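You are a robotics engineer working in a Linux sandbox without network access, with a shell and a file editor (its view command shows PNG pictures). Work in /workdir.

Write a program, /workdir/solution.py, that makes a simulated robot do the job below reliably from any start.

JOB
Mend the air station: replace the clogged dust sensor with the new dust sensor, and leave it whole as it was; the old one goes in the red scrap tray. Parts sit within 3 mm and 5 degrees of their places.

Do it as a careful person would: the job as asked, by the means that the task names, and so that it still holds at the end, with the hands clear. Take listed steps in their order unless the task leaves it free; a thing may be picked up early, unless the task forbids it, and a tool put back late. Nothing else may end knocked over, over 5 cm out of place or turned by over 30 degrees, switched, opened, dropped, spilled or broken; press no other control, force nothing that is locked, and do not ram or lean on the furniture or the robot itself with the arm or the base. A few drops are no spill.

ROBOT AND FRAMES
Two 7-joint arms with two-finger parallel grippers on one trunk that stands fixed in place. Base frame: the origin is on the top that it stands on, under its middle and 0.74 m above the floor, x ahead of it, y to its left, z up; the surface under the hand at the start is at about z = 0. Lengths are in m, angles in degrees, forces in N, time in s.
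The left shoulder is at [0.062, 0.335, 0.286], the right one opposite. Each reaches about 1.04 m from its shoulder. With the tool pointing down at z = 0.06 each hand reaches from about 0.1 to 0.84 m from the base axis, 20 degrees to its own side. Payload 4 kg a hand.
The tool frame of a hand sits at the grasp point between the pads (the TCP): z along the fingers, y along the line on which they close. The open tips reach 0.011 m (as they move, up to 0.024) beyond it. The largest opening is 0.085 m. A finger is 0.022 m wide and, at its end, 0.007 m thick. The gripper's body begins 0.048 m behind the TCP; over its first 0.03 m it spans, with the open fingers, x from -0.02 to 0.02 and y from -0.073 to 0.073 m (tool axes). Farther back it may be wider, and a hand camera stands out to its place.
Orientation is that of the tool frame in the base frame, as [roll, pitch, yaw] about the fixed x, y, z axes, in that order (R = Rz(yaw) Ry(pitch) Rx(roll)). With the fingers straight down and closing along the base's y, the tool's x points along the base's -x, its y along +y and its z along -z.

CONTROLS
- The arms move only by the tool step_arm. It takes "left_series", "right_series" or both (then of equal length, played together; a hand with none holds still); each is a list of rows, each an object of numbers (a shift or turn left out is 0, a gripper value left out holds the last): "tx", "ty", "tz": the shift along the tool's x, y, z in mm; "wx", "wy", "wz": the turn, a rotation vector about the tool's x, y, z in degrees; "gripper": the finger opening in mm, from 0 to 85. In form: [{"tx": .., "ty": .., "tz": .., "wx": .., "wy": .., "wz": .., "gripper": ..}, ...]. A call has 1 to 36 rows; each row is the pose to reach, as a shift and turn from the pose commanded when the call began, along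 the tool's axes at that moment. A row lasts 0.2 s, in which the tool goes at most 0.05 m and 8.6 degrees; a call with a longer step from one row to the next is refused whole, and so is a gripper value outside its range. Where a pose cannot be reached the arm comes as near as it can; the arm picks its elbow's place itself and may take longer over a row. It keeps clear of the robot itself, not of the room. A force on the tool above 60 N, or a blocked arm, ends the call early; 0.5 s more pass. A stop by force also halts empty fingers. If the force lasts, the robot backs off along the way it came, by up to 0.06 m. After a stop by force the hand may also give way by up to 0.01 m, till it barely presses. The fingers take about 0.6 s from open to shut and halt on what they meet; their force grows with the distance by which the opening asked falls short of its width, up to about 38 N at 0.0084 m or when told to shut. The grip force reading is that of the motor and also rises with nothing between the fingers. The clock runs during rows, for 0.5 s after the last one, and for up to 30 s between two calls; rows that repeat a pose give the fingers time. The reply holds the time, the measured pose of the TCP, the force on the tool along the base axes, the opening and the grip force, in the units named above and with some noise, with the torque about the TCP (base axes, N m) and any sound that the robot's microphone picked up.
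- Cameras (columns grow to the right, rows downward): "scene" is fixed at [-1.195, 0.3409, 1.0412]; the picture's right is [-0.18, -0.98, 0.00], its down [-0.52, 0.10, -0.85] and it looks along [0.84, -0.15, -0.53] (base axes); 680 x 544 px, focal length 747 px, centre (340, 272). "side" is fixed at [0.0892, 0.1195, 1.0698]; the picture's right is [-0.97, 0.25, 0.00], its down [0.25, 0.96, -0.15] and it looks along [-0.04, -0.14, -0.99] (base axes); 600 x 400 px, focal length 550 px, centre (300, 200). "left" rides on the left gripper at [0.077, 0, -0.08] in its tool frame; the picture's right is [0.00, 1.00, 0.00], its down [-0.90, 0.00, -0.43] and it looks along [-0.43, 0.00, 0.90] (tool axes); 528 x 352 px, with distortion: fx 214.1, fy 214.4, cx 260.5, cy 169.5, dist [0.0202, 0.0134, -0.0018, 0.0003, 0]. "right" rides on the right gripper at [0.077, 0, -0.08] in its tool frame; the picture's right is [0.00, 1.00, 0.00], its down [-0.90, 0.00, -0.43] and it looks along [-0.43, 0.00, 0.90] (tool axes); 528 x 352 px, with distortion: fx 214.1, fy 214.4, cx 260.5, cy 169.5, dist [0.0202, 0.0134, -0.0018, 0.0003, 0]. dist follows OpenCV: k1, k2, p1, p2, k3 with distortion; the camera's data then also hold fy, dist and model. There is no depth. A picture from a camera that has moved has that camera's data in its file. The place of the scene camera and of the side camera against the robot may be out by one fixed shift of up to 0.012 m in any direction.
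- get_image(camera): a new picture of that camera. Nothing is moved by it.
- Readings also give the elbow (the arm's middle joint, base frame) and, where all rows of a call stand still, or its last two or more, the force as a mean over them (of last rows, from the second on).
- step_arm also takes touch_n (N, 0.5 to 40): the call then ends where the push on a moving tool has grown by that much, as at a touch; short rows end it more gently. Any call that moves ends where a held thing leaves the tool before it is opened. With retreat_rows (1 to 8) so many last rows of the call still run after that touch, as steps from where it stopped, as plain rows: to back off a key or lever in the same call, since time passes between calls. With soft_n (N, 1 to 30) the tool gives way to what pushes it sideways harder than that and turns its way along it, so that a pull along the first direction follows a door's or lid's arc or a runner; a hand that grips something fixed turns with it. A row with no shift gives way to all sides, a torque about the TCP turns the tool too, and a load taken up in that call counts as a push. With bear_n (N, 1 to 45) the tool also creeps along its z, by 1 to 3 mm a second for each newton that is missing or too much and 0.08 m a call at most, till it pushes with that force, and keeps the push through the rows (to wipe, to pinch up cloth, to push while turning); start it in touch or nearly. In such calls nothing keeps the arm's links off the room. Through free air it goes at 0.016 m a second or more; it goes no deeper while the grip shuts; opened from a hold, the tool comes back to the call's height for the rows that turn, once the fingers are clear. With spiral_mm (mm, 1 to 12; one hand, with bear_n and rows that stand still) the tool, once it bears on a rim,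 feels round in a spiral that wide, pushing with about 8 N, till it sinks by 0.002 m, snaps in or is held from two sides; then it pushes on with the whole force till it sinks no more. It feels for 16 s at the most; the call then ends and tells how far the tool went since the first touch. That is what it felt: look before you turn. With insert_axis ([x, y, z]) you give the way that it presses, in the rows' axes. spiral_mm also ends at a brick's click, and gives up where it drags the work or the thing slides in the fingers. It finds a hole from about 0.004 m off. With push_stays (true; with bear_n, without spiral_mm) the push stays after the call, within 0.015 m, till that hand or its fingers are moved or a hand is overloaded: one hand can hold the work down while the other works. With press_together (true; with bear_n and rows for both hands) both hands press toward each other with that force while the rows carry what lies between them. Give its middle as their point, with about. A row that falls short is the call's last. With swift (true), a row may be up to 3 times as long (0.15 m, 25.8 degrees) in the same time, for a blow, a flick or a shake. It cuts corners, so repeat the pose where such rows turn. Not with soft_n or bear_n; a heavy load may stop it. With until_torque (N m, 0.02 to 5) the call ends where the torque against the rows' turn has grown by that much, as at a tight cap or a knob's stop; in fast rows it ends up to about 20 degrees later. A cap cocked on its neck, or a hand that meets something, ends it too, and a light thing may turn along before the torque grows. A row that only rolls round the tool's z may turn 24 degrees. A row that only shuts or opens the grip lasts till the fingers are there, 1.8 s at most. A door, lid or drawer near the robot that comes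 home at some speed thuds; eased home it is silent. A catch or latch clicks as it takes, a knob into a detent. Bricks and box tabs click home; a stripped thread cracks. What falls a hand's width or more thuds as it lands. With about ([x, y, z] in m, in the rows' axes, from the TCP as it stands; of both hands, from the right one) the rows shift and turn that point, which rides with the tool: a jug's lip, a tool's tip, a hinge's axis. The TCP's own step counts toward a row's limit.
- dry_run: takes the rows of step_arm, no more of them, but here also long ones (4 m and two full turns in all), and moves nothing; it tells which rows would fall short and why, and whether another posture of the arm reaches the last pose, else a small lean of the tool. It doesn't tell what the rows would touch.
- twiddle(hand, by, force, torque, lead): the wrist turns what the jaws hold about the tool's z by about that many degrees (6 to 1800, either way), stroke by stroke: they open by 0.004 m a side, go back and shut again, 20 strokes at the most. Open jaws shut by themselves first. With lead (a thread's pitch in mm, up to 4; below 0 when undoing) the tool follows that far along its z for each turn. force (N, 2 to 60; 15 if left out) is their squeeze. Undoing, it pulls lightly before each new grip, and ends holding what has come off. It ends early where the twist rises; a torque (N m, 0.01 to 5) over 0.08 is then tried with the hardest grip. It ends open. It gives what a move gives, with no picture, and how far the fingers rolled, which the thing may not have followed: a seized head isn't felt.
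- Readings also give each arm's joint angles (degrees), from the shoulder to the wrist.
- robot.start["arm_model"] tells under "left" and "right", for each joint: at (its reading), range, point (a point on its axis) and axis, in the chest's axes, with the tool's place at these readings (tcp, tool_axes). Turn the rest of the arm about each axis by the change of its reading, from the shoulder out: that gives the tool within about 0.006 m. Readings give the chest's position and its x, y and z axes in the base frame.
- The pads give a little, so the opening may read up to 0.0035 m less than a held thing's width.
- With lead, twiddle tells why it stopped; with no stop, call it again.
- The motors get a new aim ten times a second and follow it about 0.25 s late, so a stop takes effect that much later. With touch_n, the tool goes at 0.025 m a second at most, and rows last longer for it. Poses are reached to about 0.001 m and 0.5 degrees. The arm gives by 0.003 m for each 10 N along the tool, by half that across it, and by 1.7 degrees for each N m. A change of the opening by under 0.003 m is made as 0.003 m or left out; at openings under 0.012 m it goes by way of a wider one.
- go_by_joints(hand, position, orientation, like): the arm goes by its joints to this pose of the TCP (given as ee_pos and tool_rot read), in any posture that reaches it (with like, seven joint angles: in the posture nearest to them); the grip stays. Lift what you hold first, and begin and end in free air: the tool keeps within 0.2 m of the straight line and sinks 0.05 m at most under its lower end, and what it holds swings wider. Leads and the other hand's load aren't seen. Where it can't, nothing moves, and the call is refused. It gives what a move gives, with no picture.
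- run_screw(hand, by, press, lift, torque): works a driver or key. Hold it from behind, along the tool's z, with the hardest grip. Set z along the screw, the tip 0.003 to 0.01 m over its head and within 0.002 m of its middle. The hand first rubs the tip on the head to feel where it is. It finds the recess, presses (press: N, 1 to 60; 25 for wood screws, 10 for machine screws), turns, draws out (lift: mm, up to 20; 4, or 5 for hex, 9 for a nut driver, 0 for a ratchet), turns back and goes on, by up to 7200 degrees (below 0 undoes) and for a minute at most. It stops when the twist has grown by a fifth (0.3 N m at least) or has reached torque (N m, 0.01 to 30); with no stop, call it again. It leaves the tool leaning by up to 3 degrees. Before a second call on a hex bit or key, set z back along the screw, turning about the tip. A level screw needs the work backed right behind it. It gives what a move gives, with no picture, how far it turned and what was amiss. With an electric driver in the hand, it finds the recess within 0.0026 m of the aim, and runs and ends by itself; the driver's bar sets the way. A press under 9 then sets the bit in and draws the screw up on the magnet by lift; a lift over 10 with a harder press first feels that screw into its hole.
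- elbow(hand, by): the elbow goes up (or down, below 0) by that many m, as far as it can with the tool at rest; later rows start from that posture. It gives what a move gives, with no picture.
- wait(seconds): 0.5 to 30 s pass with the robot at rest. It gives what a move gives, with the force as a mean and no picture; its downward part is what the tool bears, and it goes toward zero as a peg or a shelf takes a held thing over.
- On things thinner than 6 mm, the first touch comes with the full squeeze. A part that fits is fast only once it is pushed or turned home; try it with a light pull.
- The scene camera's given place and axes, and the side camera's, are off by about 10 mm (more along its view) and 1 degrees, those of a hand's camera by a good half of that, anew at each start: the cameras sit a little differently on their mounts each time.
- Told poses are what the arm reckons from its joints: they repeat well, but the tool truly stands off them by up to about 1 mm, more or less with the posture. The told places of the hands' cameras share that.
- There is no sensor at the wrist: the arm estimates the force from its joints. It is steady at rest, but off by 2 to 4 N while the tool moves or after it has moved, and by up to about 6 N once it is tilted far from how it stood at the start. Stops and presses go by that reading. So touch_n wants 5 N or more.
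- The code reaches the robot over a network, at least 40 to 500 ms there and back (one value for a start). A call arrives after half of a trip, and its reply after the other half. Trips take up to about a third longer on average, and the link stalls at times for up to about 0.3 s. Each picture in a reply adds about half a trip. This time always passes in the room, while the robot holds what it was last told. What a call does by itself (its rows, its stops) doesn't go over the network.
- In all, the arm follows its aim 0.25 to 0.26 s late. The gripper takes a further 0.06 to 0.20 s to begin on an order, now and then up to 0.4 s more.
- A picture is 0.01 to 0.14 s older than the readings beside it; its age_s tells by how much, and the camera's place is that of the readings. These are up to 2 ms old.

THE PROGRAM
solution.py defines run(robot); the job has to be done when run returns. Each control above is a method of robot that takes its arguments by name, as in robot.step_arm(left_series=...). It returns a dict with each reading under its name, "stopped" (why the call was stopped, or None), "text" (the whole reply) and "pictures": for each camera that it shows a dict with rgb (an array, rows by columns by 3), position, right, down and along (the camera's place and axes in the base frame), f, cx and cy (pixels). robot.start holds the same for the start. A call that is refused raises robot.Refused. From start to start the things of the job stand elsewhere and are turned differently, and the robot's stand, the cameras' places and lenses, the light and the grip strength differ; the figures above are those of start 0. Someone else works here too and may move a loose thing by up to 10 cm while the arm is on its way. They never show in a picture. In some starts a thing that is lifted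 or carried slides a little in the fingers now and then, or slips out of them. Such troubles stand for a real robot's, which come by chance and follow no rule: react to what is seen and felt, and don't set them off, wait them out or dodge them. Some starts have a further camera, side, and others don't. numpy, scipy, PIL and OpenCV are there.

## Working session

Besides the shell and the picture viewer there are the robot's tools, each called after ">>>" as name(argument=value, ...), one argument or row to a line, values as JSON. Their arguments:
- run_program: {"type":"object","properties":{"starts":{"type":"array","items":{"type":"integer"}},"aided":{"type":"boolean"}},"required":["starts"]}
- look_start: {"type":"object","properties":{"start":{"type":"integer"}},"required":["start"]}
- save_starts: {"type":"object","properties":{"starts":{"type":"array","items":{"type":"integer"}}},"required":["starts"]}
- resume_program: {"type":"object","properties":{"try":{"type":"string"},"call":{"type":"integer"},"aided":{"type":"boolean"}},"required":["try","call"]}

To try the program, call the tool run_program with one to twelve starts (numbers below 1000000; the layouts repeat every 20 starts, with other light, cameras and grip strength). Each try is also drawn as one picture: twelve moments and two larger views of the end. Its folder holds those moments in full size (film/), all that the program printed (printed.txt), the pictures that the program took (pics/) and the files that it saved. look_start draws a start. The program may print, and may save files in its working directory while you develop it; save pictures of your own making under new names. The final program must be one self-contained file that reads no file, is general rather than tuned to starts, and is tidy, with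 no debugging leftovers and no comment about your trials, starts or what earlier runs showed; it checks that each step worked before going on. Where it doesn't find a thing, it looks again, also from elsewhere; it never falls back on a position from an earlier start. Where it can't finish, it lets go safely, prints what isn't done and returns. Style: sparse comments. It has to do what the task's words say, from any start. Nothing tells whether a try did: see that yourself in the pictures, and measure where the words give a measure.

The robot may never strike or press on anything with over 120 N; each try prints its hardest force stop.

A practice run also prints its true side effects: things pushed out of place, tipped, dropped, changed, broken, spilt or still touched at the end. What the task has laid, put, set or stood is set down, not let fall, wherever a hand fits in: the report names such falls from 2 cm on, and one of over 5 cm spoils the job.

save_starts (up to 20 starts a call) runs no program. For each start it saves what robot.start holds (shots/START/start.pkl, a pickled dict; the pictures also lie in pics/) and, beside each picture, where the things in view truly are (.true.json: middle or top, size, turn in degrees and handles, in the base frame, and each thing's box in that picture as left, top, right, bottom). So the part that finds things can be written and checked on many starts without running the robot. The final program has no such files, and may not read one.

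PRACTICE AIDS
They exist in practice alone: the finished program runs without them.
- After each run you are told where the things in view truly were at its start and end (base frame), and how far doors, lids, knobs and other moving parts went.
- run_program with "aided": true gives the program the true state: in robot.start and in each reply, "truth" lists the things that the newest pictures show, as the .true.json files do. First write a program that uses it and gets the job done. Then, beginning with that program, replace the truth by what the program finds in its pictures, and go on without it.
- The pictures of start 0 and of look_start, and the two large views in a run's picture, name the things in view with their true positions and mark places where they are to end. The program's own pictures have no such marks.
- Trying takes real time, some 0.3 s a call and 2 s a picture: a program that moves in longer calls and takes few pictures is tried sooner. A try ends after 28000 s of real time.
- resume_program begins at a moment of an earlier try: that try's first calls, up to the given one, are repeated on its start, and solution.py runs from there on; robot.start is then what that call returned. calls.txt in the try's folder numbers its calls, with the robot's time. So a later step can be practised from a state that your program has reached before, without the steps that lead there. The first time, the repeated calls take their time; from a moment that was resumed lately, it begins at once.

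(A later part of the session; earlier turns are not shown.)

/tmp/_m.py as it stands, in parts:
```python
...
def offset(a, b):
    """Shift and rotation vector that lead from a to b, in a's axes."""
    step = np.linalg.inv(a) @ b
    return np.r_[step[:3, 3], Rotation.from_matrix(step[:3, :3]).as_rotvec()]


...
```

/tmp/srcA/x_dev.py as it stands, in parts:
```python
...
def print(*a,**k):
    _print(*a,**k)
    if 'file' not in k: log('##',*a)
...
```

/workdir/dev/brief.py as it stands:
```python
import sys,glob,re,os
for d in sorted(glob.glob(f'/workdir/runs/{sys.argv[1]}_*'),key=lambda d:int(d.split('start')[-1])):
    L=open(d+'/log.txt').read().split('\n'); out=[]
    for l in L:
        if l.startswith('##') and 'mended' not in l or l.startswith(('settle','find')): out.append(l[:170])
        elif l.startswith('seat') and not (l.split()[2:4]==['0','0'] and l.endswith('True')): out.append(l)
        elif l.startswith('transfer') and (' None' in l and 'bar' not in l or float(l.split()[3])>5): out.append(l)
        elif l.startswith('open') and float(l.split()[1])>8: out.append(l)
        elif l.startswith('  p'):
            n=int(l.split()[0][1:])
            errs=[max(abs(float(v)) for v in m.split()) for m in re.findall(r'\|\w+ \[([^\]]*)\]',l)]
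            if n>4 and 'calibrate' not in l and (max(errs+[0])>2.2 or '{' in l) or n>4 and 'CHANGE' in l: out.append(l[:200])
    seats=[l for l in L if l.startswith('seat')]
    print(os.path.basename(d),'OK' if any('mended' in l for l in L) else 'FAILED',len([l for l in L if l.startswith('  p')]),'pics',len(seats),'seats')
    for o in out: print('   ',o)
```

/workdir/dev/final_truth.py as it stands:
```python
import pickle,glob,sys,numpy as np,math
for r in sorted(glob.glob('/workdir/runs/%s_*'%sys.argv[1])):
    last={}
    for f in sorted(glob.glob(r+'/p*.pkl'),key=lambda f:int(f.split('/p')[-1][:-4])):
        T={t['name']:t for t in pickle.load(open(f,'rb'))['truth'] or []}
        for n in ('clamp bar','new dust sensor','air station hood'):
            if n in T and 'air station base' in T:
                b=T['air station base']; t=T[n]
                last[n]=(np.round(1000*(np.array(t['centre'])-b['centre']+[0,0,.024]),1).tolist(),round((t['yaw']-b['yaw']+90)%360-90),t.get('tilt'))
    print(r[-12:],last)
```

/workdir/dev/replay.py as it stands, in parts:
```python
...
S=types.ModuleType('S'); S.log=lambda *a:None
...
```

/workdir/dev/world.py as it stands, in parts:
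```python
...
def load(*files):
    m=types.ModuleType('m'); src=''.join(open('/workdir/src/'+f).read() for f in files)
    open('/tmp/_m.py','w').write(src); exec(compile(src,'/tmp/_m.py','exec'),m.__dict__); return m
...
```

>>> run_program(
  starts=[810,2077,2027,2008,2017,2042,2061,2063,2048,802],
  aided=true,
)

```text
start 810: the program ran to its end; ended at 392 s after 253 calls; force stops 0; side effects: none; picture: runs/039_start810/film.png
truly, at the start (base frame, m): air station base middle [0.316, 0.093, 0.024], turned -104.0 degrees; new dust sensor middle [0.147, 0.201, 0.011], turned -88.0 degrees; air station hood middle [0.316, 0.093, 0.032], turned -104.0 degrees; red scrap tray top [0.237, -0.059, 0.004], turned 70.0 degrees; scrap tray middle [0.237, -0.059, 0.011], turned 70.0 degrees; orange power switch middle [0.576, 0.243, 0.089], slid to 0.0 (shut 0.0, open 0.016); green patch lead middle [0.374, 0.317, 0.003]; green plug middle [0.478, 0.391, 0.006], turned -45.0 degrees; green plug middle [0.447, 0.422, 0.006], turned -45.0 degrees; blue plug middle [0.511, 0.358, 0.006], turned -45.0 degrees; blue patch lead middle [0.437, 0.253, 0.003]; blue plug middle [0.542, 0.327, 0.006], turned -45.0 degrees; red plug middle [0.55, 0.462, 0.006], turned 135.0 degrees; red plug middle [0.519, 0.493, 0.006], turned 135.0 degrees; yellow plug middle [0.582, 0.43, 0.006], turned 135.0 degrees; yellow plug middle [0.613, 0.398, 0.006], turned 135.0 degrees
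truly, at the end (base frame, m): air station base middle [0.317, 0.093, 0.024], turned -104.0 degrees; new dust sensor middle [0.317, 0.092, 0.026], turned -104.0 degrees; clamp bar middle [0.317, 0.093, 0.042], turned -104.0 degrees; air station hood middle [0.317, 0.093, 0.032], turned -104.0 degrees; clogged dust sensor middle [0.237, -0.059, 0.015], turned -50.0 degrees; red scrap tray top [0.237, -0.059, 0.004], turned 70.0 degrees; scrap tray middle [0.237, -0.059, 0.011], turned 70.0 degrees; blue patch lead middle [0.437, 0.253, 0.003]; orange power switch middle [0.576, 0.243, 0.089], slid to 0.0 (shut 0.0, open 0.016); green patch lead middle [0.374, 0.317, 0.003]; blue plug middle [0.511, 0.358, 0.006], turned -45.0 degrees; green plug middle [0.478, 0.391, 0.006], turned -45.0 degrees; blue plug middle [0.542, 0.327, 0.006], turned -45.0 degrees; green plug middle [0.447, 0.422, 0.006], turned -45.0 degrees; yellow plug middle [0.582, 0.43, 0.006], turned 135.0 degrees; red plug middle [0.55, 0.462, 0.006], turned 135.0 degrees
truly, parts that move: orange power switch slides from 0 (shut) to 16 (open) mm: 0 at the start, 0 to 0 on the way, 0 at the end
The air station is mended.

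start 2077: the program ran to its end; ended at 314 s after 207 calls; force stops 0; side effects: none; picture: runs/039_start2077/film.png
truly, at the start (base frame, m): air station base middle [0.185, 0.116, 0.024], turned -111.0 degrees; new dust sensor middle [0.143, -0.057, 0.011], turned -155.0 degrees; air station hood middle [0.185, 0.116, 0.032], turned -111.0 degrees; red scrap tray top [0.308, 0.03, 0.004], turned 3.0 degrees; red plug middle [0.483, 0.458, 0.006], turned 135.0 degrees; red plug middle [0.515, 0.427, 0.006], turned 135.0 degrees; green plug middle [0.412, 0.386, 0.006], turned -45.0 degrees; green plug middle [0.443, 0.355, 0.006], turned -45.0 degrees; yellow plug middle [0.547, 0.394, 0.006], turned 135.0 degrees; scrap tray middle [0.308, 0.03, 0.011], turned 3.0 degrees; blue plug middle [0.476, 0.323, 0.006], turned -45.0 degrees; yellow plug middle [0.578, 0.363, 0.006], turned 135.0 degrees; orange power switch middle [0.541, 0.207, 0.089], slid to 0.0 (shut 0.0, open 0.016); blue plug middle [0.507, 0.292, 0.006], turned -45.0 degrees; green patch lead middle [0.338, 0.281, 0.003]; blue patch lead middle [0.402, 0.218, 0.003]
truly, at the end (base frame, m): air station base middle [0.187, 0.115, 0.024], turned -111.0 degrees; new dust sensor middle [0.187, 0.115, 0.026], turned -111.0 degrees; air station hood middle [0.187, 0.115, 0.032], turned -111.0 degrees; clogged dust sensor middle [0.307, 0.029, 0.015], turned -117.0 degrees; red scrap tray top [0.308, 0.03, 0.004], turned 3.0 degrees; scrap tray middle [0.308, 0.03, 0.011], turned 3.0 degrees; orange t-shirt middle [-0.273, -0.1, 0.026], its own corners (two of the hem, then the upper outer ends) [[-0.28, -0.082, 0.001], [-0.297, -0.148, 0.001], [-0.308, -0.189, 0.005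], [-0.268, -0.002, 0.001]], the middle of its top edge [-0.354, -0.182, 0.001], 24% lying open; green patch lead middle [0.338, 0.281, 0.003]; blue patch lead middle [0.402, 0.218, 0.003]; orange power switch middle [0.541, 0.207, 0.089], slid to 0.0 (shut 0.0, open 0.016); green plug middle [0.443, 0.355, 0.006], turned -45.0 degrees; green plug middle [0.412, 0.386, 0.006], turned -45.0 degrees; blue plug middle [0.476, 0.323, 0.006], turned -45.0 degrees; blue plug middle [0.507, 0.292, 0.006], turned -45.0 degrees
truly, parts that move: orange power switch slides from 0 (shut) to 16 (open) mm: 0 at the start, 0 to 0 on the way, 0 at the end
The air station is mended.

start 2027: the program ran to its end; ended at 362 s after 228 calls; force stops 0; side effects: none; picture: runs/039_start2027/film.png
truly, at the start (base frame, m): air station base middle [0.272, 0.11, 0.024], turned -139.0 degrees; new dust sensor middle [0.223, -0.042, 0.011], turned -48.0 degrees; air station hood middle [0.272, 0.11, 0.032], turned -139.0 degrees; red scrap tray top [0.341, 0.018, 0.004], turned 125.0 degrees; scrap tray middle [0.341, 0.018, 0.011], turned 125.0 degrees; orange power switch middle [0.576, 0.242, 0.089], slid to 0.0 (shut 0.0, open 0.016); green plug middle [0.447, 0.422, 0.006], turned -45.0 degrees; green patch lead middle [0.374, 0.317, 0.003]; green plug middle [0.478, 0.391, 0.006], turned -45.0 degrees; blue plug middle [0.511, 0.358, 0.006], turned -45.0 degrees; blue patch lead middle [0.437, 0.253, 0.003]; blue plug middle [0.542, 0.327, 0.006], turned -45.0 degrees; red plug middle [0.519, 0.493, 0.006], turned 135.0 degrees; red plug middle [0.55, 0.462, 0.006], turned 135.0 degrees; yellow plug middle [0.582, 0.429, 0.006], turned 135.0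 degrees; yellow plug middle [0.613, 0.398, 0.006], turned 135.0 degrees
truly, at the end (base frame, m): air station base middle [0.272, 0.11, 0.024], turned -139.0 degrees; new dust sensor middle [0.272, 0.11, 0.026], turned 41.0 degrees; air station hood middle [0.272, 0.11, 0.032], turned -139.0 degrees; clogged dust sensor middle [0.342, 0.019, 0.015], turned -145.0 degrees; red scrap tray top [0.341, 0.018, 0.004], turned 125.0 degrees; scrap tray middle [0.341, 0.018, 0.011], turned 125.0 degrees; blue patch lead middle [0.437, 0.253, 0.003]; green patch lead middle [0.374, 0.317, 0.003]; orange t-shirt middle [-0.238, -0.065, 0.026], its own corners (two of the hem, then the upper outer ends) [[-0.245, -0.047, 0.001], [-0.262, -0.112, 0.001], [-0.272, -0.153, 0.005], [-0.233, 0.034, 0.001]], the middle of its top edge [-0.319, -0.146, 0.001], 24% lying open; orange power switch middle [0.576, 0.242, 0.089], slid to 0.0 (shut 0.0, open 0.016); blue plug middle [0.511, 0.358, 0.006], turned -45.0 degrees; blue plug middle [0.542, 0.327, 0.006], turned -45.0 degrees; green plug middle [0.478, 0.391, 0.006], turned -45.0 degrees; green plug middle [0.447, 0.422, 0.006], turned -45.0 degrees
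truly, parts that move: orange power switch slides from 0 (shut) to 16 (open) mm: 0 at the start, 0 to 0 on the way, 0 at the end
The air station is mended.

start 2008: the program ran to its end; ended at 357 s after 208 calls; force stops 0; side effects: none; picture: runs/039_start2008/film.png
truly, at the start (base frame, m): air station base middle [0.212, -0.072, 0.024], turned -114.0 degrees; new dust sensor middle [0.308, 0.051, 0.011], turned 174.0 degrees; air station hood middle [0.212, -0.072, 0.032], turned -114.0 degrees; red scrap tray top [0.371, -0.191, 0.004], turned -121.0 degrees; scrap tray middle [0.371, -0.191, 0.011], turned -121.0 degrees; orange power switch middle [0.436, 0.279, 0.089], slid to 0.0 (shut 0.0, open 0.016); patch chart middle [0.637, 0.365, 0.187], turned -90.0 degrees; blue patch lead middle [0.33, 0.188, 0.003]
truly, at the end (base frame, m): air station base middle [0.213, -0.073, 0.024], turned -114.0 degrees; new dust sensor middle [0.212, -0.073, 0.026], turned 66.0 degrees; air station hood middle [0.213, -0.073, 0.032], turned -114.0 degrees; clogged dust sensor middle [0.371, -0.19, 0.015], turned -60.0 degrees; red scrap tray top [0.371, -0.192, 0.004], turned -121.0 degrees; scrap tray middle [0.371, -0.192, 0.011], turned -121.0 degrees; green patch lead middle [0.24, 0.188, 0.003]; blue patch lead middle [0.33, 0.188, 0.003]; orange power switch middle [0.436, 0.279, 0.089], slid to 0.0 (shut 0.0, open 0.016); green plug middle [0.262, 0.315, 0.006], turned 0.0 degrees; green plug middle [0.218, 0.315, 0.006], turned 0.0 degrees; blue plug middle [0.308, 0.315, 0.006], turned 0.0 degrees; blue plug middle [0.352, 0.315, 0.006], turned 0.0 degrees
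truly, parts that move: orange power switch slides from 0 (shut) to 16 (open) mm: 0 at the start, 0 to 0 on the way, 0 at the end
The air station is mended.

start 2017: the program ran to its end; ended at 350 s after 213 calls; force stops 0; side effects: none; picture: runs/039_start2017/film.png
truly, at the start (base frame, m): air station base middle [0.185, 0.116, 0.024], turned -111.0 degrees; new dust sensor middle [0.143, -0.057, 0.011], turned -155.0 degrees; air station hood middle [0.185, 0.116, 0.032], turned -111.0 degrees; red scrap tray top [0.308, 0.03, 0.004], turned 3.0 degrees; red plug middle [0.483, 0.458, 0.006], turned 135.0 degrees; red plug middle [0.515, 0.427, 0.006], turned 135.0 degrees; yellow plug middle [0.547, 0.394, 0.006], turned 135.0 degrees; green plug middle [0.412, 0.386, 0.006], turned -45.0 degrees; green plug middle [0.443, 0.355, 0.006], turned -45.0 degrees; orange power switch middle [0.541, 0.207, 0.089], slid to 0.0 (shut 0.0, open 0.016); blue plug middle [0.476, 0.323, 0.006], turned -45.0 degrees; yellow plug middle [0.578, 0.363, 0.006], turned 135.0 degrees; blue plug middle [0.507, 0.292, 0.006], turned -45.0 degrees; scrap tray middle [0.308, 0.03, 0.011], turned 3.0 degrees; green patch lead middle [0.338, 0.281, 0.003]; blue patch lead middle [0.402, 0.218, 0.003]
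truly, at the end (base frame, m): air station base middle [0.187, 0.115, 0.024], turned -111.0 degrees; new dust sensor middle [0.187, 0.115, 0.026], turned -111.0 degrees; air station hood middle [0.187, 0.115, 0.032], turned -111.0 degrees; clogged dust sensor middle [0.308, 0.028, 0.015], turned -117.0 degrees; red scrap tray top [0.308, 0.03, 0.004], turned 3.0 degrees; scrap tray middle [0.308, 0.03, 0.011], turned 3.0 degrees; orange t-shirt middle [-0.273, -0.1, 0.026], its own corners (two of the hem, then the upper outer ends) [[-0.28, -0.082, 0.001], [-0.297, -0.148, 0.001], [-0.308, -0.189, 0.005], [-0.268, -0.002, 0.001]], the middle of its top edge [-0.354, -0.182, 0.001], 24% lying open; green patch lead middle [0.338, 0.281, 0.003]; blue patch lead middle [0.402, 0.218, 0.003]; green plug middle [0.443, 0.355, 0.006], turned -45.0 degrees; green plug middle [0.412, 0.386, 0.006], turned -45.0 degrees; blue plug middle [0.476, 0.323, 0.006], turned -45.0 degrees; blue plug middle [0.507, 0.292, 0.006], turned -45.0 degrees
truly, parts that move: orange power switch slides from 0 (shut) to 16 (open) mm: 0 at the start, 0 to 0 on the way, 0 at the end
The air station is mended.

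start 2042: the program ran to its end; ended at 318 s after 216 calls; force stops 0; side effects: none; picture: runs/039_start2042/film.png
truly, at the start (base frame, m): air station base middle [0.255, 0.097, 0.024], turned -137.0 degrees; new dust sensor middle [0.156, -0.061, 0.011], turned -62.0 degrees; air station hood middle [0.255, 0.097, 0.032], turned -137.0 degrees; red scrap tray top [0.303, -0.037, 0.004], turned -135.0 degrees; orange power switch middle [0.576, 0.242, 0.089], slid to 0.0 (shut 0.0, open 0.016); blue plug middle [0.511, 0.358, 0.006], turned -45.0 degrees; blue plug middle [0.542, 0.327, 0.006], turned -45.0 degrees; green plug middle [0.478, 0.391, 0.006], turned -45.0 degrees; green plug middle [0.447, 0.422, 0.006], turned -45.0 degrees; yellow plug middle [0.582, 0.429, 0.006], turned 135.0 degrees; yellow plug middle [0.613, 0.398, 0.006], turned 135.0 degrees; red plug middle [0.55, 0.462, 0.006], turned 135.0 degrees; red plug middle [0.519, 0.493, 0.006], turned 135.0 degrees; blue patch lead middle [0.437, 0.253, 0.003]; green patch lead middle [0.374, 0.317, 0.003]; patch chart middle [0.78, 0.161, 0.187], turned -135.0 degrees
truly, at the end (base frame, m): air station base middle [0.255, 0.097, 0.024], turned -137.0 degrees; new dust sensor middle [0.255, 0.097, 0.026], turned -136.0 degrees; air station hood middle [0.255, 0.097, 0.032], turned -137.0 degrees; clogged dust sensor middle [0.304, -0.037, 0.015], turned 165.0 degrees; red scrap tray top [0.303, -0.037, 0.004], turned -135.0 degrees; green patch lead middle [0.374, 0.317, 0.003]; blue patch lead middle [0.437, 0.253, 0.003]; green plug middle [0.478, 0.391, 0.006], turned -45.0 degrees; green plug middle [0.447, 0.422, 0.006], turned -45.0 degrees; blue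 plug middle [0.511, 0.358, 0.006], turned -45.0 degrees; orange power switch middle [0.576, 0.242, 0.089], slid to 0.0 (shut 0.0, open 0.016); blue plug middle [0.542, 0.327, 0.006], turned -45.0 degrees; scrap tray middle [0.303, -0.037, 0.011], turned -135.0 degrees; red plug middle [0.55, 0.462, 0.006], turned 135.0 degrees; red plug middle [0.519, 0.493, 0.006], turned 135.0 degrees; yellow plug middle [0.582, 0.429, 0.006], turned 135.0 degrees
truly, parts that move: orange power switch slides from 0 (shut) to 16 (open) mm: 0 at the start, 0 to 0 on the way, 0 at the end
Trouble: the hood is not to be seen where it was.
The air station is mended.

start 2061: the program ran to its end; ended at 366 s after 231 calls; force stops 0; side effects: none; picture: runs/039_start2061/film.png
truly, at the start (base frame, m): air station base middle [0.144, 0.157, 0.024], turned 161.0 degrees; new dust sensor middle [0.086, -0.063, 0.011], turned -28.0 degrees; air station hood middle [0.144, 0.157, 0.032], turned 161.0 degrees; red scrap tray top [0.221, -0.006, 0.004], turned -126.0 degrees; red plug middle [0.448, 0.493, 0.006], turned 135.0 degrees; red plug middle [0.479, 0.462, 0.006], turned 135.0 degrees; orange power switch middle [0.506, 0.242, 0.089], slid to 0.0 (shut 0.0, open 0.016); green plug middle [0.377, 0.422, 0.006], turned -45.0 degrees; yellow plug middle [0.512, 0.429, 0.006], turned 135.0 degrees; green plug middle [0.408, 0.391, 0.006], turned -45.0 degrees; scrap tray middle [0.221, -0.006, 0.011], turned -126.0 degrees; yellow plug middle [0.543, 0.398, 0.006], turned 135.0 degrees; blue plug middle [0.44, 0.358, 0.006], turned -45.0 degrees; blue patch lead middle [0.366, 0.253, 0.003]; blue plug middle [0.471, 0.327, 0.006], turned -45.0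 degrees; patch chart middle [0.709, 0.161, 0.187], turned -135.0 degrees
truly, at the end (base frame, m): air station base middle [0.144, 0.158, 0.024], turned 161.0 degrees; new dust sensor middle [0.144, 0.158, 0.026], turned -19.0 degrees; air station hood middle [0.144, 0.158, 0.032], turned 161.0 degrees; clogged dust sensor middle [0.221, -0.006, 0.015], turned 145.0 degrees; red scrap tray top [0.221, -0.006, 0.004], turned -126.0 degrees; green plug middle [0.377, 0.422, 0.006], turned -45.0 degrees; red plug middle [0.448, 0.493, 0.006], turned 135.0 degrees; green plug middle [0.408, 0.391, 0.006], turned -45.0 degrees; red plug middle [0.479, 0.462, 0.006], turned 135.0 degrees; blue plug middle [0.44, 0.358, 0.006], turned -45.0 degrees; green patch lead middle [0.303, 0.317, 0.003]; scrap tray middle [0.221, -0.006, 0.011], turned -126.0 degrees; blue patch lead middle [0.366, 0.253, 0.003]; orange power switch middle [0.506, 0.242, 0.089], slid to 0.0 (shut 0.0, open 0.016)
truly, parts that move: orange power switch slides from 0 (shut) to 16 (open) mm: 0 at the start, 0 to 0 on the way, 0 at the end
The air station is mended.

start 2063: the program ran to its end; ended at 352 s after 211 calls; force stops 0; side effects: none; picture: runs/039_start2063/film.png
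truly, at the start (base frame, m): air station base middle [0.254, -0.02, 0.024], turned -83.0 degrees; new dust sensor middle [0.16, -0.143, 0.011], turned -76.0 degrees; air station hood middle [0.254, -0.02, 0.032], turned -83.0 degrees; red scrap tray top [0.417, -0.066, 0.004], turned -9.0 degrees; orange power switch middle [0.436, 0.279, 0.089], slid to 0.0 (shut 0.0, open 0.016); scrap tray middle [0.417, -0.066, 0.011], turned -9.0 degrees; blue patch lead middle [0.33, 0.188, 0.003]; patch chart middle [0.637, 0.365, 0.187], turned -90.0 degrees; green patch lead middle [0.24, 0.188, 0.003]; blue plug middle [0.352, 0.315, 0.006], turned 0.0 degrees; blue plug middle [0.308, 0.315, 0.006], turned 0.0 degrees; green plug middle [0.262, 0.315, 0.006], turned 0.0 degrees; green plug middle [0.218, 0.315, 0.006], turned 0.0 degrees
truly, at the end (base frame, m): air station base middle [0.254, -0.02, 0.024], turned -83.0 degrees; new dust sensor middle [0.254, -0.02, 0.026], turned -83.0 degrees; air station hood middle [0.254, -0.02, 0.032], turned -83.0 degrees; clogged dust sensor middle [0.418, -0.065, 0.015], turned -70.0 degrees; red scrap tray top [0.417, -0.066, 0.004], turned -9.0 degrees; scrap tray middle [0.417, -0.066, 0.011], turned -9.0 degrees; green patch lead middle [0.24, 0.188, 0.003]; blue patch lead middle [0.33, 0.188, 0.003]; orange power switch middle [0.436, 0.279, 0.089], slid to 0.0 (shut 0.0, open 0.016); blue plug middle [0.352, 0.315, 0.006], turned 0.0 degrees; blue plug middle [0.308, 0.315, 0.006], turned 0.0 degrees; green plug middle [0.218, 0.315, 0.006], turned 0.0 degrees; green plug middle [0.262, 0.315, 0.006], turned 0.0 degrees; patch chart middle [0.637, 0.365, 0.187], turned -90.0 degrees; yellow plug middle [0.352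, 0.416, 0.006], turned -180.0 degrees; yellow plug middle [0.308, 0.416, 0.006], turned -180.0 degrees
truly, parts that move: orange power switch slides from 0 (shut) to 16 (open) mm: 0 at the start, 0 to 0 on the way, 0 at the end
The air station is mended.

start 2048: the program ran to its end; ended at 333 s after 214 calls; force stops 0; side effects: none; picture: runs/039_start2048/film.png
truly, at the start (base frame, m): air station base middle [0.212, -0.072, 0.024], turned -114.0 degrees; new dust sensor middle [0.308, 0.051, 0.011], turned 174.0 degrees; air station hood middle [0.212, -0.072, 0.032], turned -114.0 degrees; red scrap tray top [0.371, -0.191, 0.004], turned -121.0 degrees; orange power switch middle [0.436, 0.279, 0.089], slid to 0.0 (shut 0.0, open 0.016); scrap tray middle [0.371, -0.191, 0.011], turned -121.0 degrees; patch chart middle [0.637, 0.365, 0.187], turned -90.0 degrees; blue patch lead middle [0.33, 0.188, 0.003]; blue plug middle [0.352, 0.315, 0.006], turned 0.0 degrees; orange t-shirt middle [0.078, -0.514, 0.026], its own corners (two of the hem, then the upper outer ends) [[0.06, -0.506, 0.001], [0.094, -0.565, 0.001], [0.116, -0.601, 0.005], [0.012, -0.441, 0.001]], the middle of its top edge [0.079, -0.629, 0.001], 24% lying open; green patch lead middle [0.24, 0.188, 0.003]; blue plug middle [0.308, 0.315, 0.006], turned 0.0 degrees
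truly, at the end (base frame, m): air station base middle [0.211, -0.072, 0.024], turned -114.0 degrees; new dust sensor middle [0.211, -0.072, 0.026], turned 66.0 degrees; air station hood middle [0.211, -0.072, 0.032], turned -114.0 degrees; clogged dust sensor middle [0.371, -0.192, 0.015], turned -61.0 degrees; red scrap tray top [0.371, -0.191, 0.004], turned -121.0 degrees; scrap tray middle [0.371, -0.191, 0.011], turned -121.0 degrees; green patch lead middle [0.24, 0.188, 0.003]; blue patch lead middle [0.33, 0.188, 0.003]; orange power switch middle [0.436, 0.279, 0.089], slid to 0.0 (shut 0.0, open 0.016); green plug middle [0.262, 0.315, 0.006], turned 0.0 degrees; green plug middle [0.218, 0.315, 0.006], turned 0.0 degrees; blue plug middle [0.308, 0.315, 0.006], turned 0.0 degrees; blue plug middle [0.352, 0.315, 0.006], turned 0.0 degrees; orange t-shirt middle [0.078, -0.514, 0.026], its own corners (two of the hem, then the upper outer ends) [[0.06, -0.506, 0.001], [0.094, -0.565, 0.001], [0.116, -0.601, 0.005], [0.012, -0.441, 0.001]], the middle of its top edge [0.079, -0.629, 0.001], 24% lying open
truly, parts that move: orange power switch slides from 0 (shut) to 16 (open) mm: 0 at the start, 0 to 0 on the way, 0 at the end
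The air station is mended.

start 802: the program ran to its end; ended at 319 s after 208 calls; force stops 0; side effects: none; picture: runs/039_start802/film.png
truly, at the start (base frame, m): air station base middle [0.255, 0.097, 0.024], turned -137.0 degrees; new dust sensor middle [0.156, -0.061, 0.011], turned -62.0 degrees; air station hood middle [0.255, 0.097, 0.032], turned -137.0 degrees; red scrap tray top [0.303, -0.037, 0.004], turned -135.0 degrees; orange power switch middle [0.576, 0.242, 0.089], slid to 0.0 (shut 0.0, open 0.016); blue patch lead middle [0.437, 0.253, 0.003]; blue plug middle [0.511, 0.358, 0.006], turned -45.0 degrees; green patch lead middle [0.374, 0.317, 0.003]; green plug middle [0.478, 0.391, 0.006], turned -45.0 degrees; blue plug middle [0.542, 0.327, 0.006], turned -45.0 degrees; green plug middle [0.447, 0.422, 0.006], turned -45.0 degrees; yellow plug middle [0.582, 0.429, 0.006], turned 135.0 degrees; red plug middle [0.55, 0.462, 0.006], turned 135.0 degrees; yellow plug middle [0.613, 0.398, 0.006], turned 135.0 degrees; red plug middle [0.519, 0.493, 0.006], turned 135.0 degrees; scrap tray middle [0.303, -0.037, 0.011], turned -135.0 degrees
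truly, at the end (base frame, m): air station base middle [0.255, 0.097, 0.024], turned -137.0 degrees; new dust sensor middle [0.256, 0.097, 0.026], turned -137.0 degrees; air station hood middle [0.255, 0.097, 0.032], turned -137.0 degrees; clogged dust sensor middle [0.304, -0.037, 0.015], turned 165.0 degrees; red scrap tray top [0.303, -0.037, 0.004], turned -135.0 degrees; scrap tray middle [0.303, -0.037, 0.011], turned -135.0 degrees; green patch lead middle [0.374, 0.317, 0.003]; blue patch lead middle [0.437, 0.253, 0.003]; orange power switch middle [0.576, 0.242, 0.089], slid to 0.0 (shut 0.0, open 0.016); blue plug middle [0.511, 0.358, 0.006], turned -45.0 degrees; green plug middle [0.478, 0.391, 0.006], turned -45.0 degrees; blue plug middle [0.542, 0.327, 0.006], turned -45.0 degrees; green plug middle [0.447, 0.422, 0.006], turned -45.0 degrees; yellow plug middle [0.582, 0.429, 0.006], turned 135.0 degrees; red plug middle [0.55, 0.462, 0.006], turned 135.0 degrees; patch chart middle [0.78, 0.161, 0.187], turned -135.0 degrees
truly, parts that move: orange power switch slides from 0 (shut) to 16 (open) mm: 0 at the start, 0 to 0 on the way, 0 at the end
The air station is mended.
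```

```bash
cd /workdir && python3 dev/brief.py 039 2>&1 | cut -c1-260 | head -60; python3 dev/final_truth.py 039 | cut -c1-220; grep -B4 -A8 "## Trouble" runs/039_start2042/log.txt | cut -c1-220
```

```text
039_start802 OK 46 pics 4 seats
      p37 c171 r look_at_load<seat<put | bar s0.85 v0.91 c0.95 x4 |bar [3.3 2.2 0.9] 0.3 t0 u0.4  
039_start810 OK 47 pics 3 seats
      p9 c66 l look_at_load<put<advance | hood s0.88 v1.00 c0.96 x30 |hood [-1.3  0.1  5.1] -0.1 t12 u0.6  
039_start2008 OK 45 pics 3 seats
039_start2017 OK 45 pics 3 seats
039_start2027 OK 44 pics 3 seats
039_start2042 OK 48 pics 3 seats
    find hood []
      p37 c173 r reach |  |hood [-53.7 -23.2  -0. ] 1.1 t0 u0.4  
    ## Trouble: the hood is not to be seen where it was.
    find hood []
      p38 c175 r recover<run |  |hood [-53.7 -23.2  -0. ] 1.1 t0 u0.4  {'hood'}
    find hood []
      p39 c178 r search<advance |  |hood [-53.7 -23.2  -0. ] 1.1 t0 u0.4  {'hood'}
    find hood [(1.0, 60, 0.87, 1.0), (1.0, 60, 0.87, 1.0), (1.0, 16, 0.7, 1.0), (1.0, 16, 0.7, 1.0)]
    settle hood None [0.1944 0.1843 0.0202] 0 0 0.0002
      p40 c181 r search<advance | hood s1.00 v0.87 c1.00 x0 |hood [0.5 0.3 0. ] -0.3 t0 u0.4 CHANGE  
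039_start2048 OK 48 pics 3 seats
      p5 c34 l calibrate | hood s1.00 v1.00 c1.00 x10 |base [ 4.4  3.6 -0. ] -0.0 t0 u2.3 CHANGE  
      p6 c38 l calibrate | hood s1.00 v1.00 c1.00 x8 |base [-4.9  3.7 -0. ] 0.2 t0 u2.2 CHANGE  
      p7 c43 l calibrate | hood s0.91 v1.00 c1.00 x1 |base [-2. -7. -0.] -0.1 t0 u2.1 CHANGE  
      p9 c52 l reach | hood s1.00 v1.00 c1.00 x1 |hood [1.  4.2 0. ] -0.3 t0 u0.8 CHANGE  
      p10 c55 l reach | hood s1.00 v1.00 c1.00 x1 |hood [1.2 4.3 0. ] -0.3 t0 u0.8  
      p11 c57 l reach | hood s1.00 v1.00 c1.00 x1 |hood [1.1 4.2 0. ] -0.3 t0 u0.7  
      p12 c78 l look_at_load<put<advance | hood s0.93 v1.00 c0.90 x4 |hood [1.3 4.3 0.4] -0.1 t0 u0.6  
      p13 c80 l hover | hood s0.93 v1.00 c1.00 x2 |hood [ 2.   4.4 -0.2] -0.0 t0 u0.6  
      p14 c82 l hover | hood s0.93 v1.00 c1.00 x0 |hood [ 1.7  4.4 -0. ] -0.0 t0 u0.6  
      p15 c87 l confirm<let_go | hood s1.00 v1.00 c1.00 x1 |hood [2.  4.2 0. ] -0.0 t0 u0.6  
      p16 c90 l reach | base s0.95 v0.73 c0.81 x2 |bar [ 1.5  5.2 -0. ] -0.2 t0 u0.6  
      p17 c92 l reach | base s0.94 v0.73 c0.96 x1 |bar [ 1.4  5.  -0. ] -0.1 t0 u0.6  
      p18 c98 l look_at_load<put<advance | bar s0.91 v1.00 c0.93 x2 |bar [2.  4.2 0.2] -0.1 t0 u0.6  
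      p19 c100 l hover | bar s0.96 v1.00 c0.86 x0 |bar [ 2.6  5.1 -0.5] -0.2 t1 u0.6  
      p20 c102 l hover | bar s0.91 v1.00 c0.82 x0 |bar [ 2.4  4.3 -0.4] -0.2 t1 u0.6  
      p21 c107 l confirm<let_go | bar s1.00 v1.00 c0.94 x1 |bar [2. 5. 0.] -0.4 t0 u0.6  
      p22 c110 l reach | base s0.95 v0.74 c0.90 x0 |old [1.4 5.1 0. ] -0.2 t0 u0.6  
      p23 c112 l reach | base s0.89 v0.83 c0.96 x1 |old [1.4 5.1 0. ] -0.2 t0 u0.5  
      p24 c118 l look_at_load<put<advance | old s0.84 v1.00 c0.89 x2 |old [ 2.4  5.2 -0.8] 0.2 t1 u0.5  
      p25 c124 l hover | old s0.90 v1.00 c0.85 x2; tray s1.00 v0.88 c0.82 x6 |tray [-2.8  3.6  0. ] 0.3 t0 |old [-2.2  3.9 -1.6] 0.1 t1 u0.5  
      p26 c126 l hover | old s0.90 v1.00 c0.82 x1 |old [-2.1  3.7 -1. ] 0.5 t1 u0.5  
      p27 c131 l confirm<let_go | tray s0.85 v0.88 c0.83 x0 |old [-2.1  4.1  0. ] 0.3 t0 u0.5  
      p28 c135 l reach | new s1.00 v1.00 c1.00 x1 |new [-4.5 -0.5  0. ] -0.7 t0 u0.5 CHANGE  
      p29 c138 l reach | new s1.00 v1.00 c1.00 x2 |new [-4.4 -0.4  0. ] -0.6 t0 u0.5  
      p30 c140 l reach | new s1.00 v1.00 c0.93 x2 |new [-4.6 -0.3  0. ] -0.6 t0 u0.5  
      p31 c150 l hover | new s0.84 v1.00 c1.00 x0; base s0.99 v0.78 c0.89 x1 |base [ 1.4  4.8 -0. ] -0.1 t0 |new [ 2.1  4.3 -0.3] -0.1 t0 u0.5  
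      p32 c152 l hover | new s0.86 v1.00 c1.00 x0; base s0.96 v0.54 c1.00 x1 |base [ 1.4  4.8 -0. ] -0.2 t0 |new [ 1.8  4.3 -0.2] -0.1 t1 u0.5  
      p33 c156 l look_at_load<seat<put | new s0.95 v0.87 c1.00 x0 |new [1.8 4.7 0.1] -0.4 t0 u0.5  
      p34 c159 l confirm<let_go | base s0.91 v0.77 c0.86 x1 |new [1.6 4.8 0. ] -0.1 t0 u0.5  
      p35 c162 l reach | bar s1.00 v1.00 c0.99 x0 |bar [2.  4.7 0. ] -0.3 t0 u0.5  
      p36 c164 l reach | bar s1.00 v1.00 c0.92 x1 |bar [2.2 4.8 0. ] -0.3 t0 u0.5  
      p37 c171 l hover | bar s0.94 v1.00 c0.87 x0; base s1.00 v0.61 c0.86 x1 |base [ 1.5  4.7 -0. ] -0.1 t0 |bar [ 2.   4.9 -0.4] -0.1 t0 u0.5  
      p38 c173 l hover | bar s0.93 v1.00 c0.82 x0; base s1.00 v0.51 c0.91 x1 |base [ 1.6  4.8 -0. ] -0.1 t0 |bar [2.3 4.6 0.1] -0.0 t1 u0.5  
      p40 c180 l confirm<let_go | base s0.98 v0.69 c0.92 x0 |bar [ 2.3  3.9 -0. ] 0.8 t0 u0.5  
      p41 c184 l reach | hood s1.00 v1.00 c1.00 x2 |hood [2.1 4.4 0. ] 0.1 t0 u0.5  
      p42 c186 l reach | hood s1.00 v1.00 c1.00 x1 |hood [2.3 4.2 0. ] 0.1 t0 u0.5  
      p43 c193 l hover | hood s0.87 v1.00 c0.75 x1; base s1.00 v0.35 c0.80 x0 |base [ 2.5  4.9 -0. ] -0.2 t0 |hood [ 1.9  3.7 -0.4] -0.5 t0 u0.5  
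      p44 c195 l hover | hood s0.91 v1.00 c0.75 x0; base s1.00 v0.22 c1.00 x0 |base [ 2.5  4.9 -0. ] -0.1 t0 |hood [ 1.8  4.5 -0.2] -0.5 t0 u0.5  
      p45 c199 l look_at_load<seat<put | hood s0.91 v1.00 c0.87 x2 |hood [1.6 3.5 0.3] -0.0 t0 u0.5  
      p46 c208 l confirm<let_go | hood s1.00 v1.00 c1.00 x1 |hood [1.6 4.4 0. ] -0.1 t0 u0.5  
      p47 c212 l confirm<inspect | tray s1.00 v1.00 c0.97 x2 |old [6.  3.1 0. ] 0.4 t0 u0.5  
39_start2008 {'new dust sensor': ([-1.0, 0.0, 26.0], 180, 0), 'air station hood': ([0.0, 0.0, 32.0], 0, 0), 'clamp bar': ([1.0, 0.0, 42.0], 0, 0)}
39_start2017 {'new dust sensor': ([0.0, 0.0, 26.0], 0, 0), 'air station hood': ([0.0, 0.0, 32.0], 0, 0), 'clamp bar': ([1.0, 0.0, 42.0], 0, 0)}
39_start2027 {'new dust sensor': ([0.0, 0.0, 26.0], 180, 0), 'air station hood': ([0.0, 0.0, 32.0], 0, 0), 'clamp bar': ([0.0, 0.0, 42.0], 0, 0)}
39_start2042 {'new dust sensor': ([0.0, 0.0, 26.0], 1, 0), 'air station hood': ([0.0, 0.0, 32.0], 0, 0), 'clamp bar': ([0.0, 0.0, 42.0], 0, 0)}
39_start2048 {'new dust sensor': ([0.0, 0.0, 26.0], 180, 0), 'air station hood': ([0.0, 0.0, 32.0], 0, 0), 'clamp bar': ([0.0, 1.0, 42.0], -1, 0)}
39_start2061 {'new dust sensor': ([0.0, 0.0, 26.0], 180, 0), 'air station hood': ([0.0, 0.0, 32.0], 0, 0), 'clamp bar': ([-1.0, 0.0, 42.0], 1, 0)}
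39_start2063 {'new dust sensor': ([0.0, 0.0, 26.0], 0, 0), 'air station hood': ([0.0, 0.0, 32.0], 0, 0), 'clamp bar': ([0.0, 1.0, 42.0], -1, 0)}
39_start2077 {'new dust sensor': ([0.0, 0.0, 26.0], 0, 0), 'air station hood': ([0.0, 0.0, 32.0], 0, 0), 'clamp bar': ([0.0, 0.0, 42.0], 0, 0)}
039_start802 {'new dust sensor': ([1.0, 0.0, 26.0], 0, 0), 'air station hood': ([0.0, 0.0, 32.0], 0, 0), 'clamp bar': ([0.0, 0.0, 42.0], 0, 0)}
039_start810 {'new dust sensor': ([0.0, -1.0, 26.0], 0, 0), 'air station hood': ([0.0, 0.0, 32.0], 0, 0), 'clamp bar': ([0.0, 0.0, 42.0], 0, 0)}
confirm bar 1.0 1.0 0.95 [ 0.3  0.   0.9 -0.4 -0.1 -0.1]
transfer hood base 0.0 ('right', 0.057, 0)
find hood []
  p37 c173 r reach |  |hood [-53.7 -23.2  -0. ] 1.1 t0 u0.4  
## Trouble: the hood is not to be seen where it was.
find hood []
  p38 c175 r recover<run |  |hood [-53.7 -23.2  -0. ] 1.1 t0 u0.4  {'hood'}
find hood []
  p39 c178 r search<advance |  |hood [-53.7 -23.2  -0. ] 1.1 t0 u0.4  {'hood'}
find hood [(1.0, 60, 0.87, 1.0), (1.0, 60, 0.87, 1.0), (1.0, 16, 0.7, 1.0), (1.0, 16, 0.7, 1.0)]
settle hood None [0.1944 0.1843 0.0202] 0 0 0.0002
  p40 c181 r search<advance | hood s1.00 v0.87 c1.00 x0 |hood [0.5 0.3 0. ] -0.3 t0 u0.4 CHANGE  
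transfer hood base 1.3 ('right', 0.057, 16)
```

```bash
cd /workdir && head -22 runs/039_start2048/log.txt | cut -c1-250; python3 - <<'E'
import pickle,sys,numpy as np
sys.path.insert(0,'dev')
from replay import *
np.set_printoptions(suppress=True,precision=2,linewidth=200)
for n in (1,2,3,4,5,6,7,8,9,10,12,16,30,46):
    d=pickle.load(open('runs/039_start2048/p%02d.pkl'%n,'rb'))
    print(n,d['hand'],d['tag'],'mount',S.offset(np.eye(4),d['mount']['left'])*[1e3,1e3,1e3,57,57,57],np.sqrt(np.diag(d['doubt'])[:6])*[1e3,1e3,1e3,57,57,57],d['readings']['left_ee_pos'],d['readings']['left_tool_rot'])
E
ls dev
```

```text
  p1 c1 l survey<run |  |base [-212.   72.   -0.] -66.0 t0 u4.5  {'base', 'new', 'tray', 'hood', 'bar', 'old'}
  p2 c2 r survey<run | tray s0.87 v1.00 c1.00 x8 |base [-212.   72.   -0.] -66.0 t0 u4.4 CHANGE  {'base', 'new', 'hood', 'bar', 'old'}
  p3 c7 l survey<run | hood s0.93 v1.00 c1.00 x9; new s0.98 v1.00 c1.00 x1; tray s0.94 v0.20 c1.00 x2 |base [-2.9  6.8 -0. ] -0.2 t0 u3.7 CHANGE  
   elbow right True 0.003
  p4 c21 r survey<run | hood s1.00 v1.00 c1.00 x19; new s0.91 v1.00 c1.00 x5; tray s0.74 v1.00 c0.84 x4 |base [-3.4  6.3 -0. ] -0.4 t0 u2.4  
   elbow left True 0.008
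  p5 c34 l calibrate | hood s1.00 v1.00 c1.00 x10 |base [ 4.4  3.6 -0. ] -0.0 t0 u2.3 CHANGE  
  p6 c38 l calibrate | hood s1.00 v1.00 c1.00 x8 |base [-4.9  3.7 -0. ] 0.2 t0 u2.2 CHANGE  
  p7 c43 l calibrate | hood s0.91 v1.00 c1.00 x1 |base [-2. -7. -0.] -0.1 t0 u2.1 CHANGE  
  p8 c49 l calibrate | hood s0.80 v1.00 c0.71 x4 |base [-3.6 -4.5 -0. ] -0.2 t0 u0.8  
  p9 c52 l reach | hood s1.00 v1.00 c1.00 x1 |hood [1.  4.2 0. ] -0.3 t0 u0.8 CHANGE  
  p10 c55 l reach | hood s1.00 v1.00 c1.00 x1 |hood [1.2 4.3 0. ] -0.3 t0 u0.8  
  p11 c57 l reach | hood s1.00 v1.00 c1.00 x1 |hood [1.1 4.2 0. ] -0.3 t0 u0.7  
open 3.3 left 0.0 [ 0.058 -0.032]
   elbow right True 0.015
hold True -0.0022 1.8
pull 0.0035 -0.9 10.4 False
  p12 c78 l look_at_load<put<advance | hood s0.93 v1.00 c0.90 x4 |hood [1.3 4.3 0.4] -0.1 t0 u0.6  
  p13 c80 l hover | hood s0.93 v1.00 c1.00 x2 |hood [ 2.   4.4 -0.2] -0.0 t0 u0.6  
  p14 c82 l hover | hood s0.93 v1.00 c1.00 x0 |hood [ 1.7  4.4 -0. ] -0.0 t0 u0.6  
set down hood 0.0001
  p15 c87 l confirm<let_go | hood s1.00 v1.00 c1.00 x1 |hood [2.  4.2 0. ] -0.0 t0 u0.6  
1 left survey<run mount [0. 0. 0. 0. 0. 0.] [4.5 4.5 4.5 0.5 0.5 0.5] [0.5394, 0.0679, 0.2979] [180.0, 0.0, -179.9]
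2 right survey<run mount [0. 0. 0. 0. 0. 0.] [4.5 4.5 4.5 0.5 0.5 0.5] [0.5394, 0.0679, 0.2979] [180.0, 0.0, -179.9]
3 left survey<run mount [0. 0. 0. 0. 0. 0.] [4.5 4.5 4.5 0.5 0.5 0.5] [0.2495, 0.0654, 0.2905] [180.0, -12.1, -90.3]
4 right survey<run mount [ 1.61  2.23  0.89 -0.72 -0.15 -0.01] [3.66 3.48 1.78 0.39 0.42 0.46] [0.2762, 0.2051, 0.1799] [-180.0, 0.1, 19.9]
5 left calibrate mount [ 1.98  2.23  0.77 -0.63 -0.21  0.14] [2.61 2.38 1.67 0.35 0.37 0.35] [0.221, -0.062, 0.1305] [179.9, 12.2, -164.2]
6 left calibrate mount [ 1.92  0.24  4.12 -0.51 -0.09 -0.16] [2.35 2.05 1.22 0.31 0.34 0.33] [0.2129, -0.0492, 0.2204] [179.9, -0.4, -78.6]
7 left calibrate mount [ 4.07  0.88  4.44 -0.41 -0.39 -0.25] [2.21 1.91 1.06 0.28 0.32 0.32] [0.1949, -0.0739, 0.1298] [179.9, 11.7, 25.1]
8 left calibrate mount [ 4.06  0.56  4.77 -0.41 -0.38 -0.29] [2.05 1.75 0.99 0.25 0.31 0.31] [0.22, -0.0386, 0.1104] [180.0, 0.4, -105.1]
9 left reach mount [ 0.62  0.68  4.78 -0.44 -0.18 -0.01] [0.82 0.67 0.48 0.19 0.27 0.24] [0.2285, -0.0322, 0.0974] [180.0, -0.2, -114.1]
10 left reach mount [ 0.75  0.59  4.74 -0.47 -0.23  0.01] [0.8  0.65 0.43 0.18 0.26 0.24] [0.2331, -0.0241, 0.0978] [180.0, -0.2, -114.6]
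12 left look_at_load<put<advance mount [ 0.9   0.56  4.62 -0.5  -0.28  0.04] [0.73 0.61 0.35 0.16 0.23 0.21] [0.2129, -0.067, 0.0973] [-179.8, -0.1, -114.0]
16 left reach mount [-0.03  0.58  4.64 -0.49 -0.18  0.12] [0.49 0.58 0.33 0.15 0.18 0.16] [0.233, -0.0234, 0.1141] [-179.9, 0.1, -114.4]
30 left reach mount [-0.49  0.81  4.54 -0.4  -0.1   0.11] [0.36 0.5  0.25 0.12 0.14 0.12] [0.3034, 0.051, 0.0773] [180.0, 0.3, -6.4]
46 left confirm<let_go mount [-0.54  1.07  4.55 -0.32 -0.12  0.06] [0.26 0.44 0.21 0.1  0.11 0.09] [0.2133, -0.0678, 0.092] [-180.0, 0.0, -113.8]
allmock.sh
base.py
brief.py
c_vision_param.py
camstats.py
data.py
final_truth.py
ik.py
inject.py
inject2.py
inject3.py
kin.py
mast.py
mock.py
mont.py
ortho.py
replay.py
sheet.py
t_bundle.py
t_chart.py
t_find.py
t_fit.py
t_open.py
why.py
world.py
```

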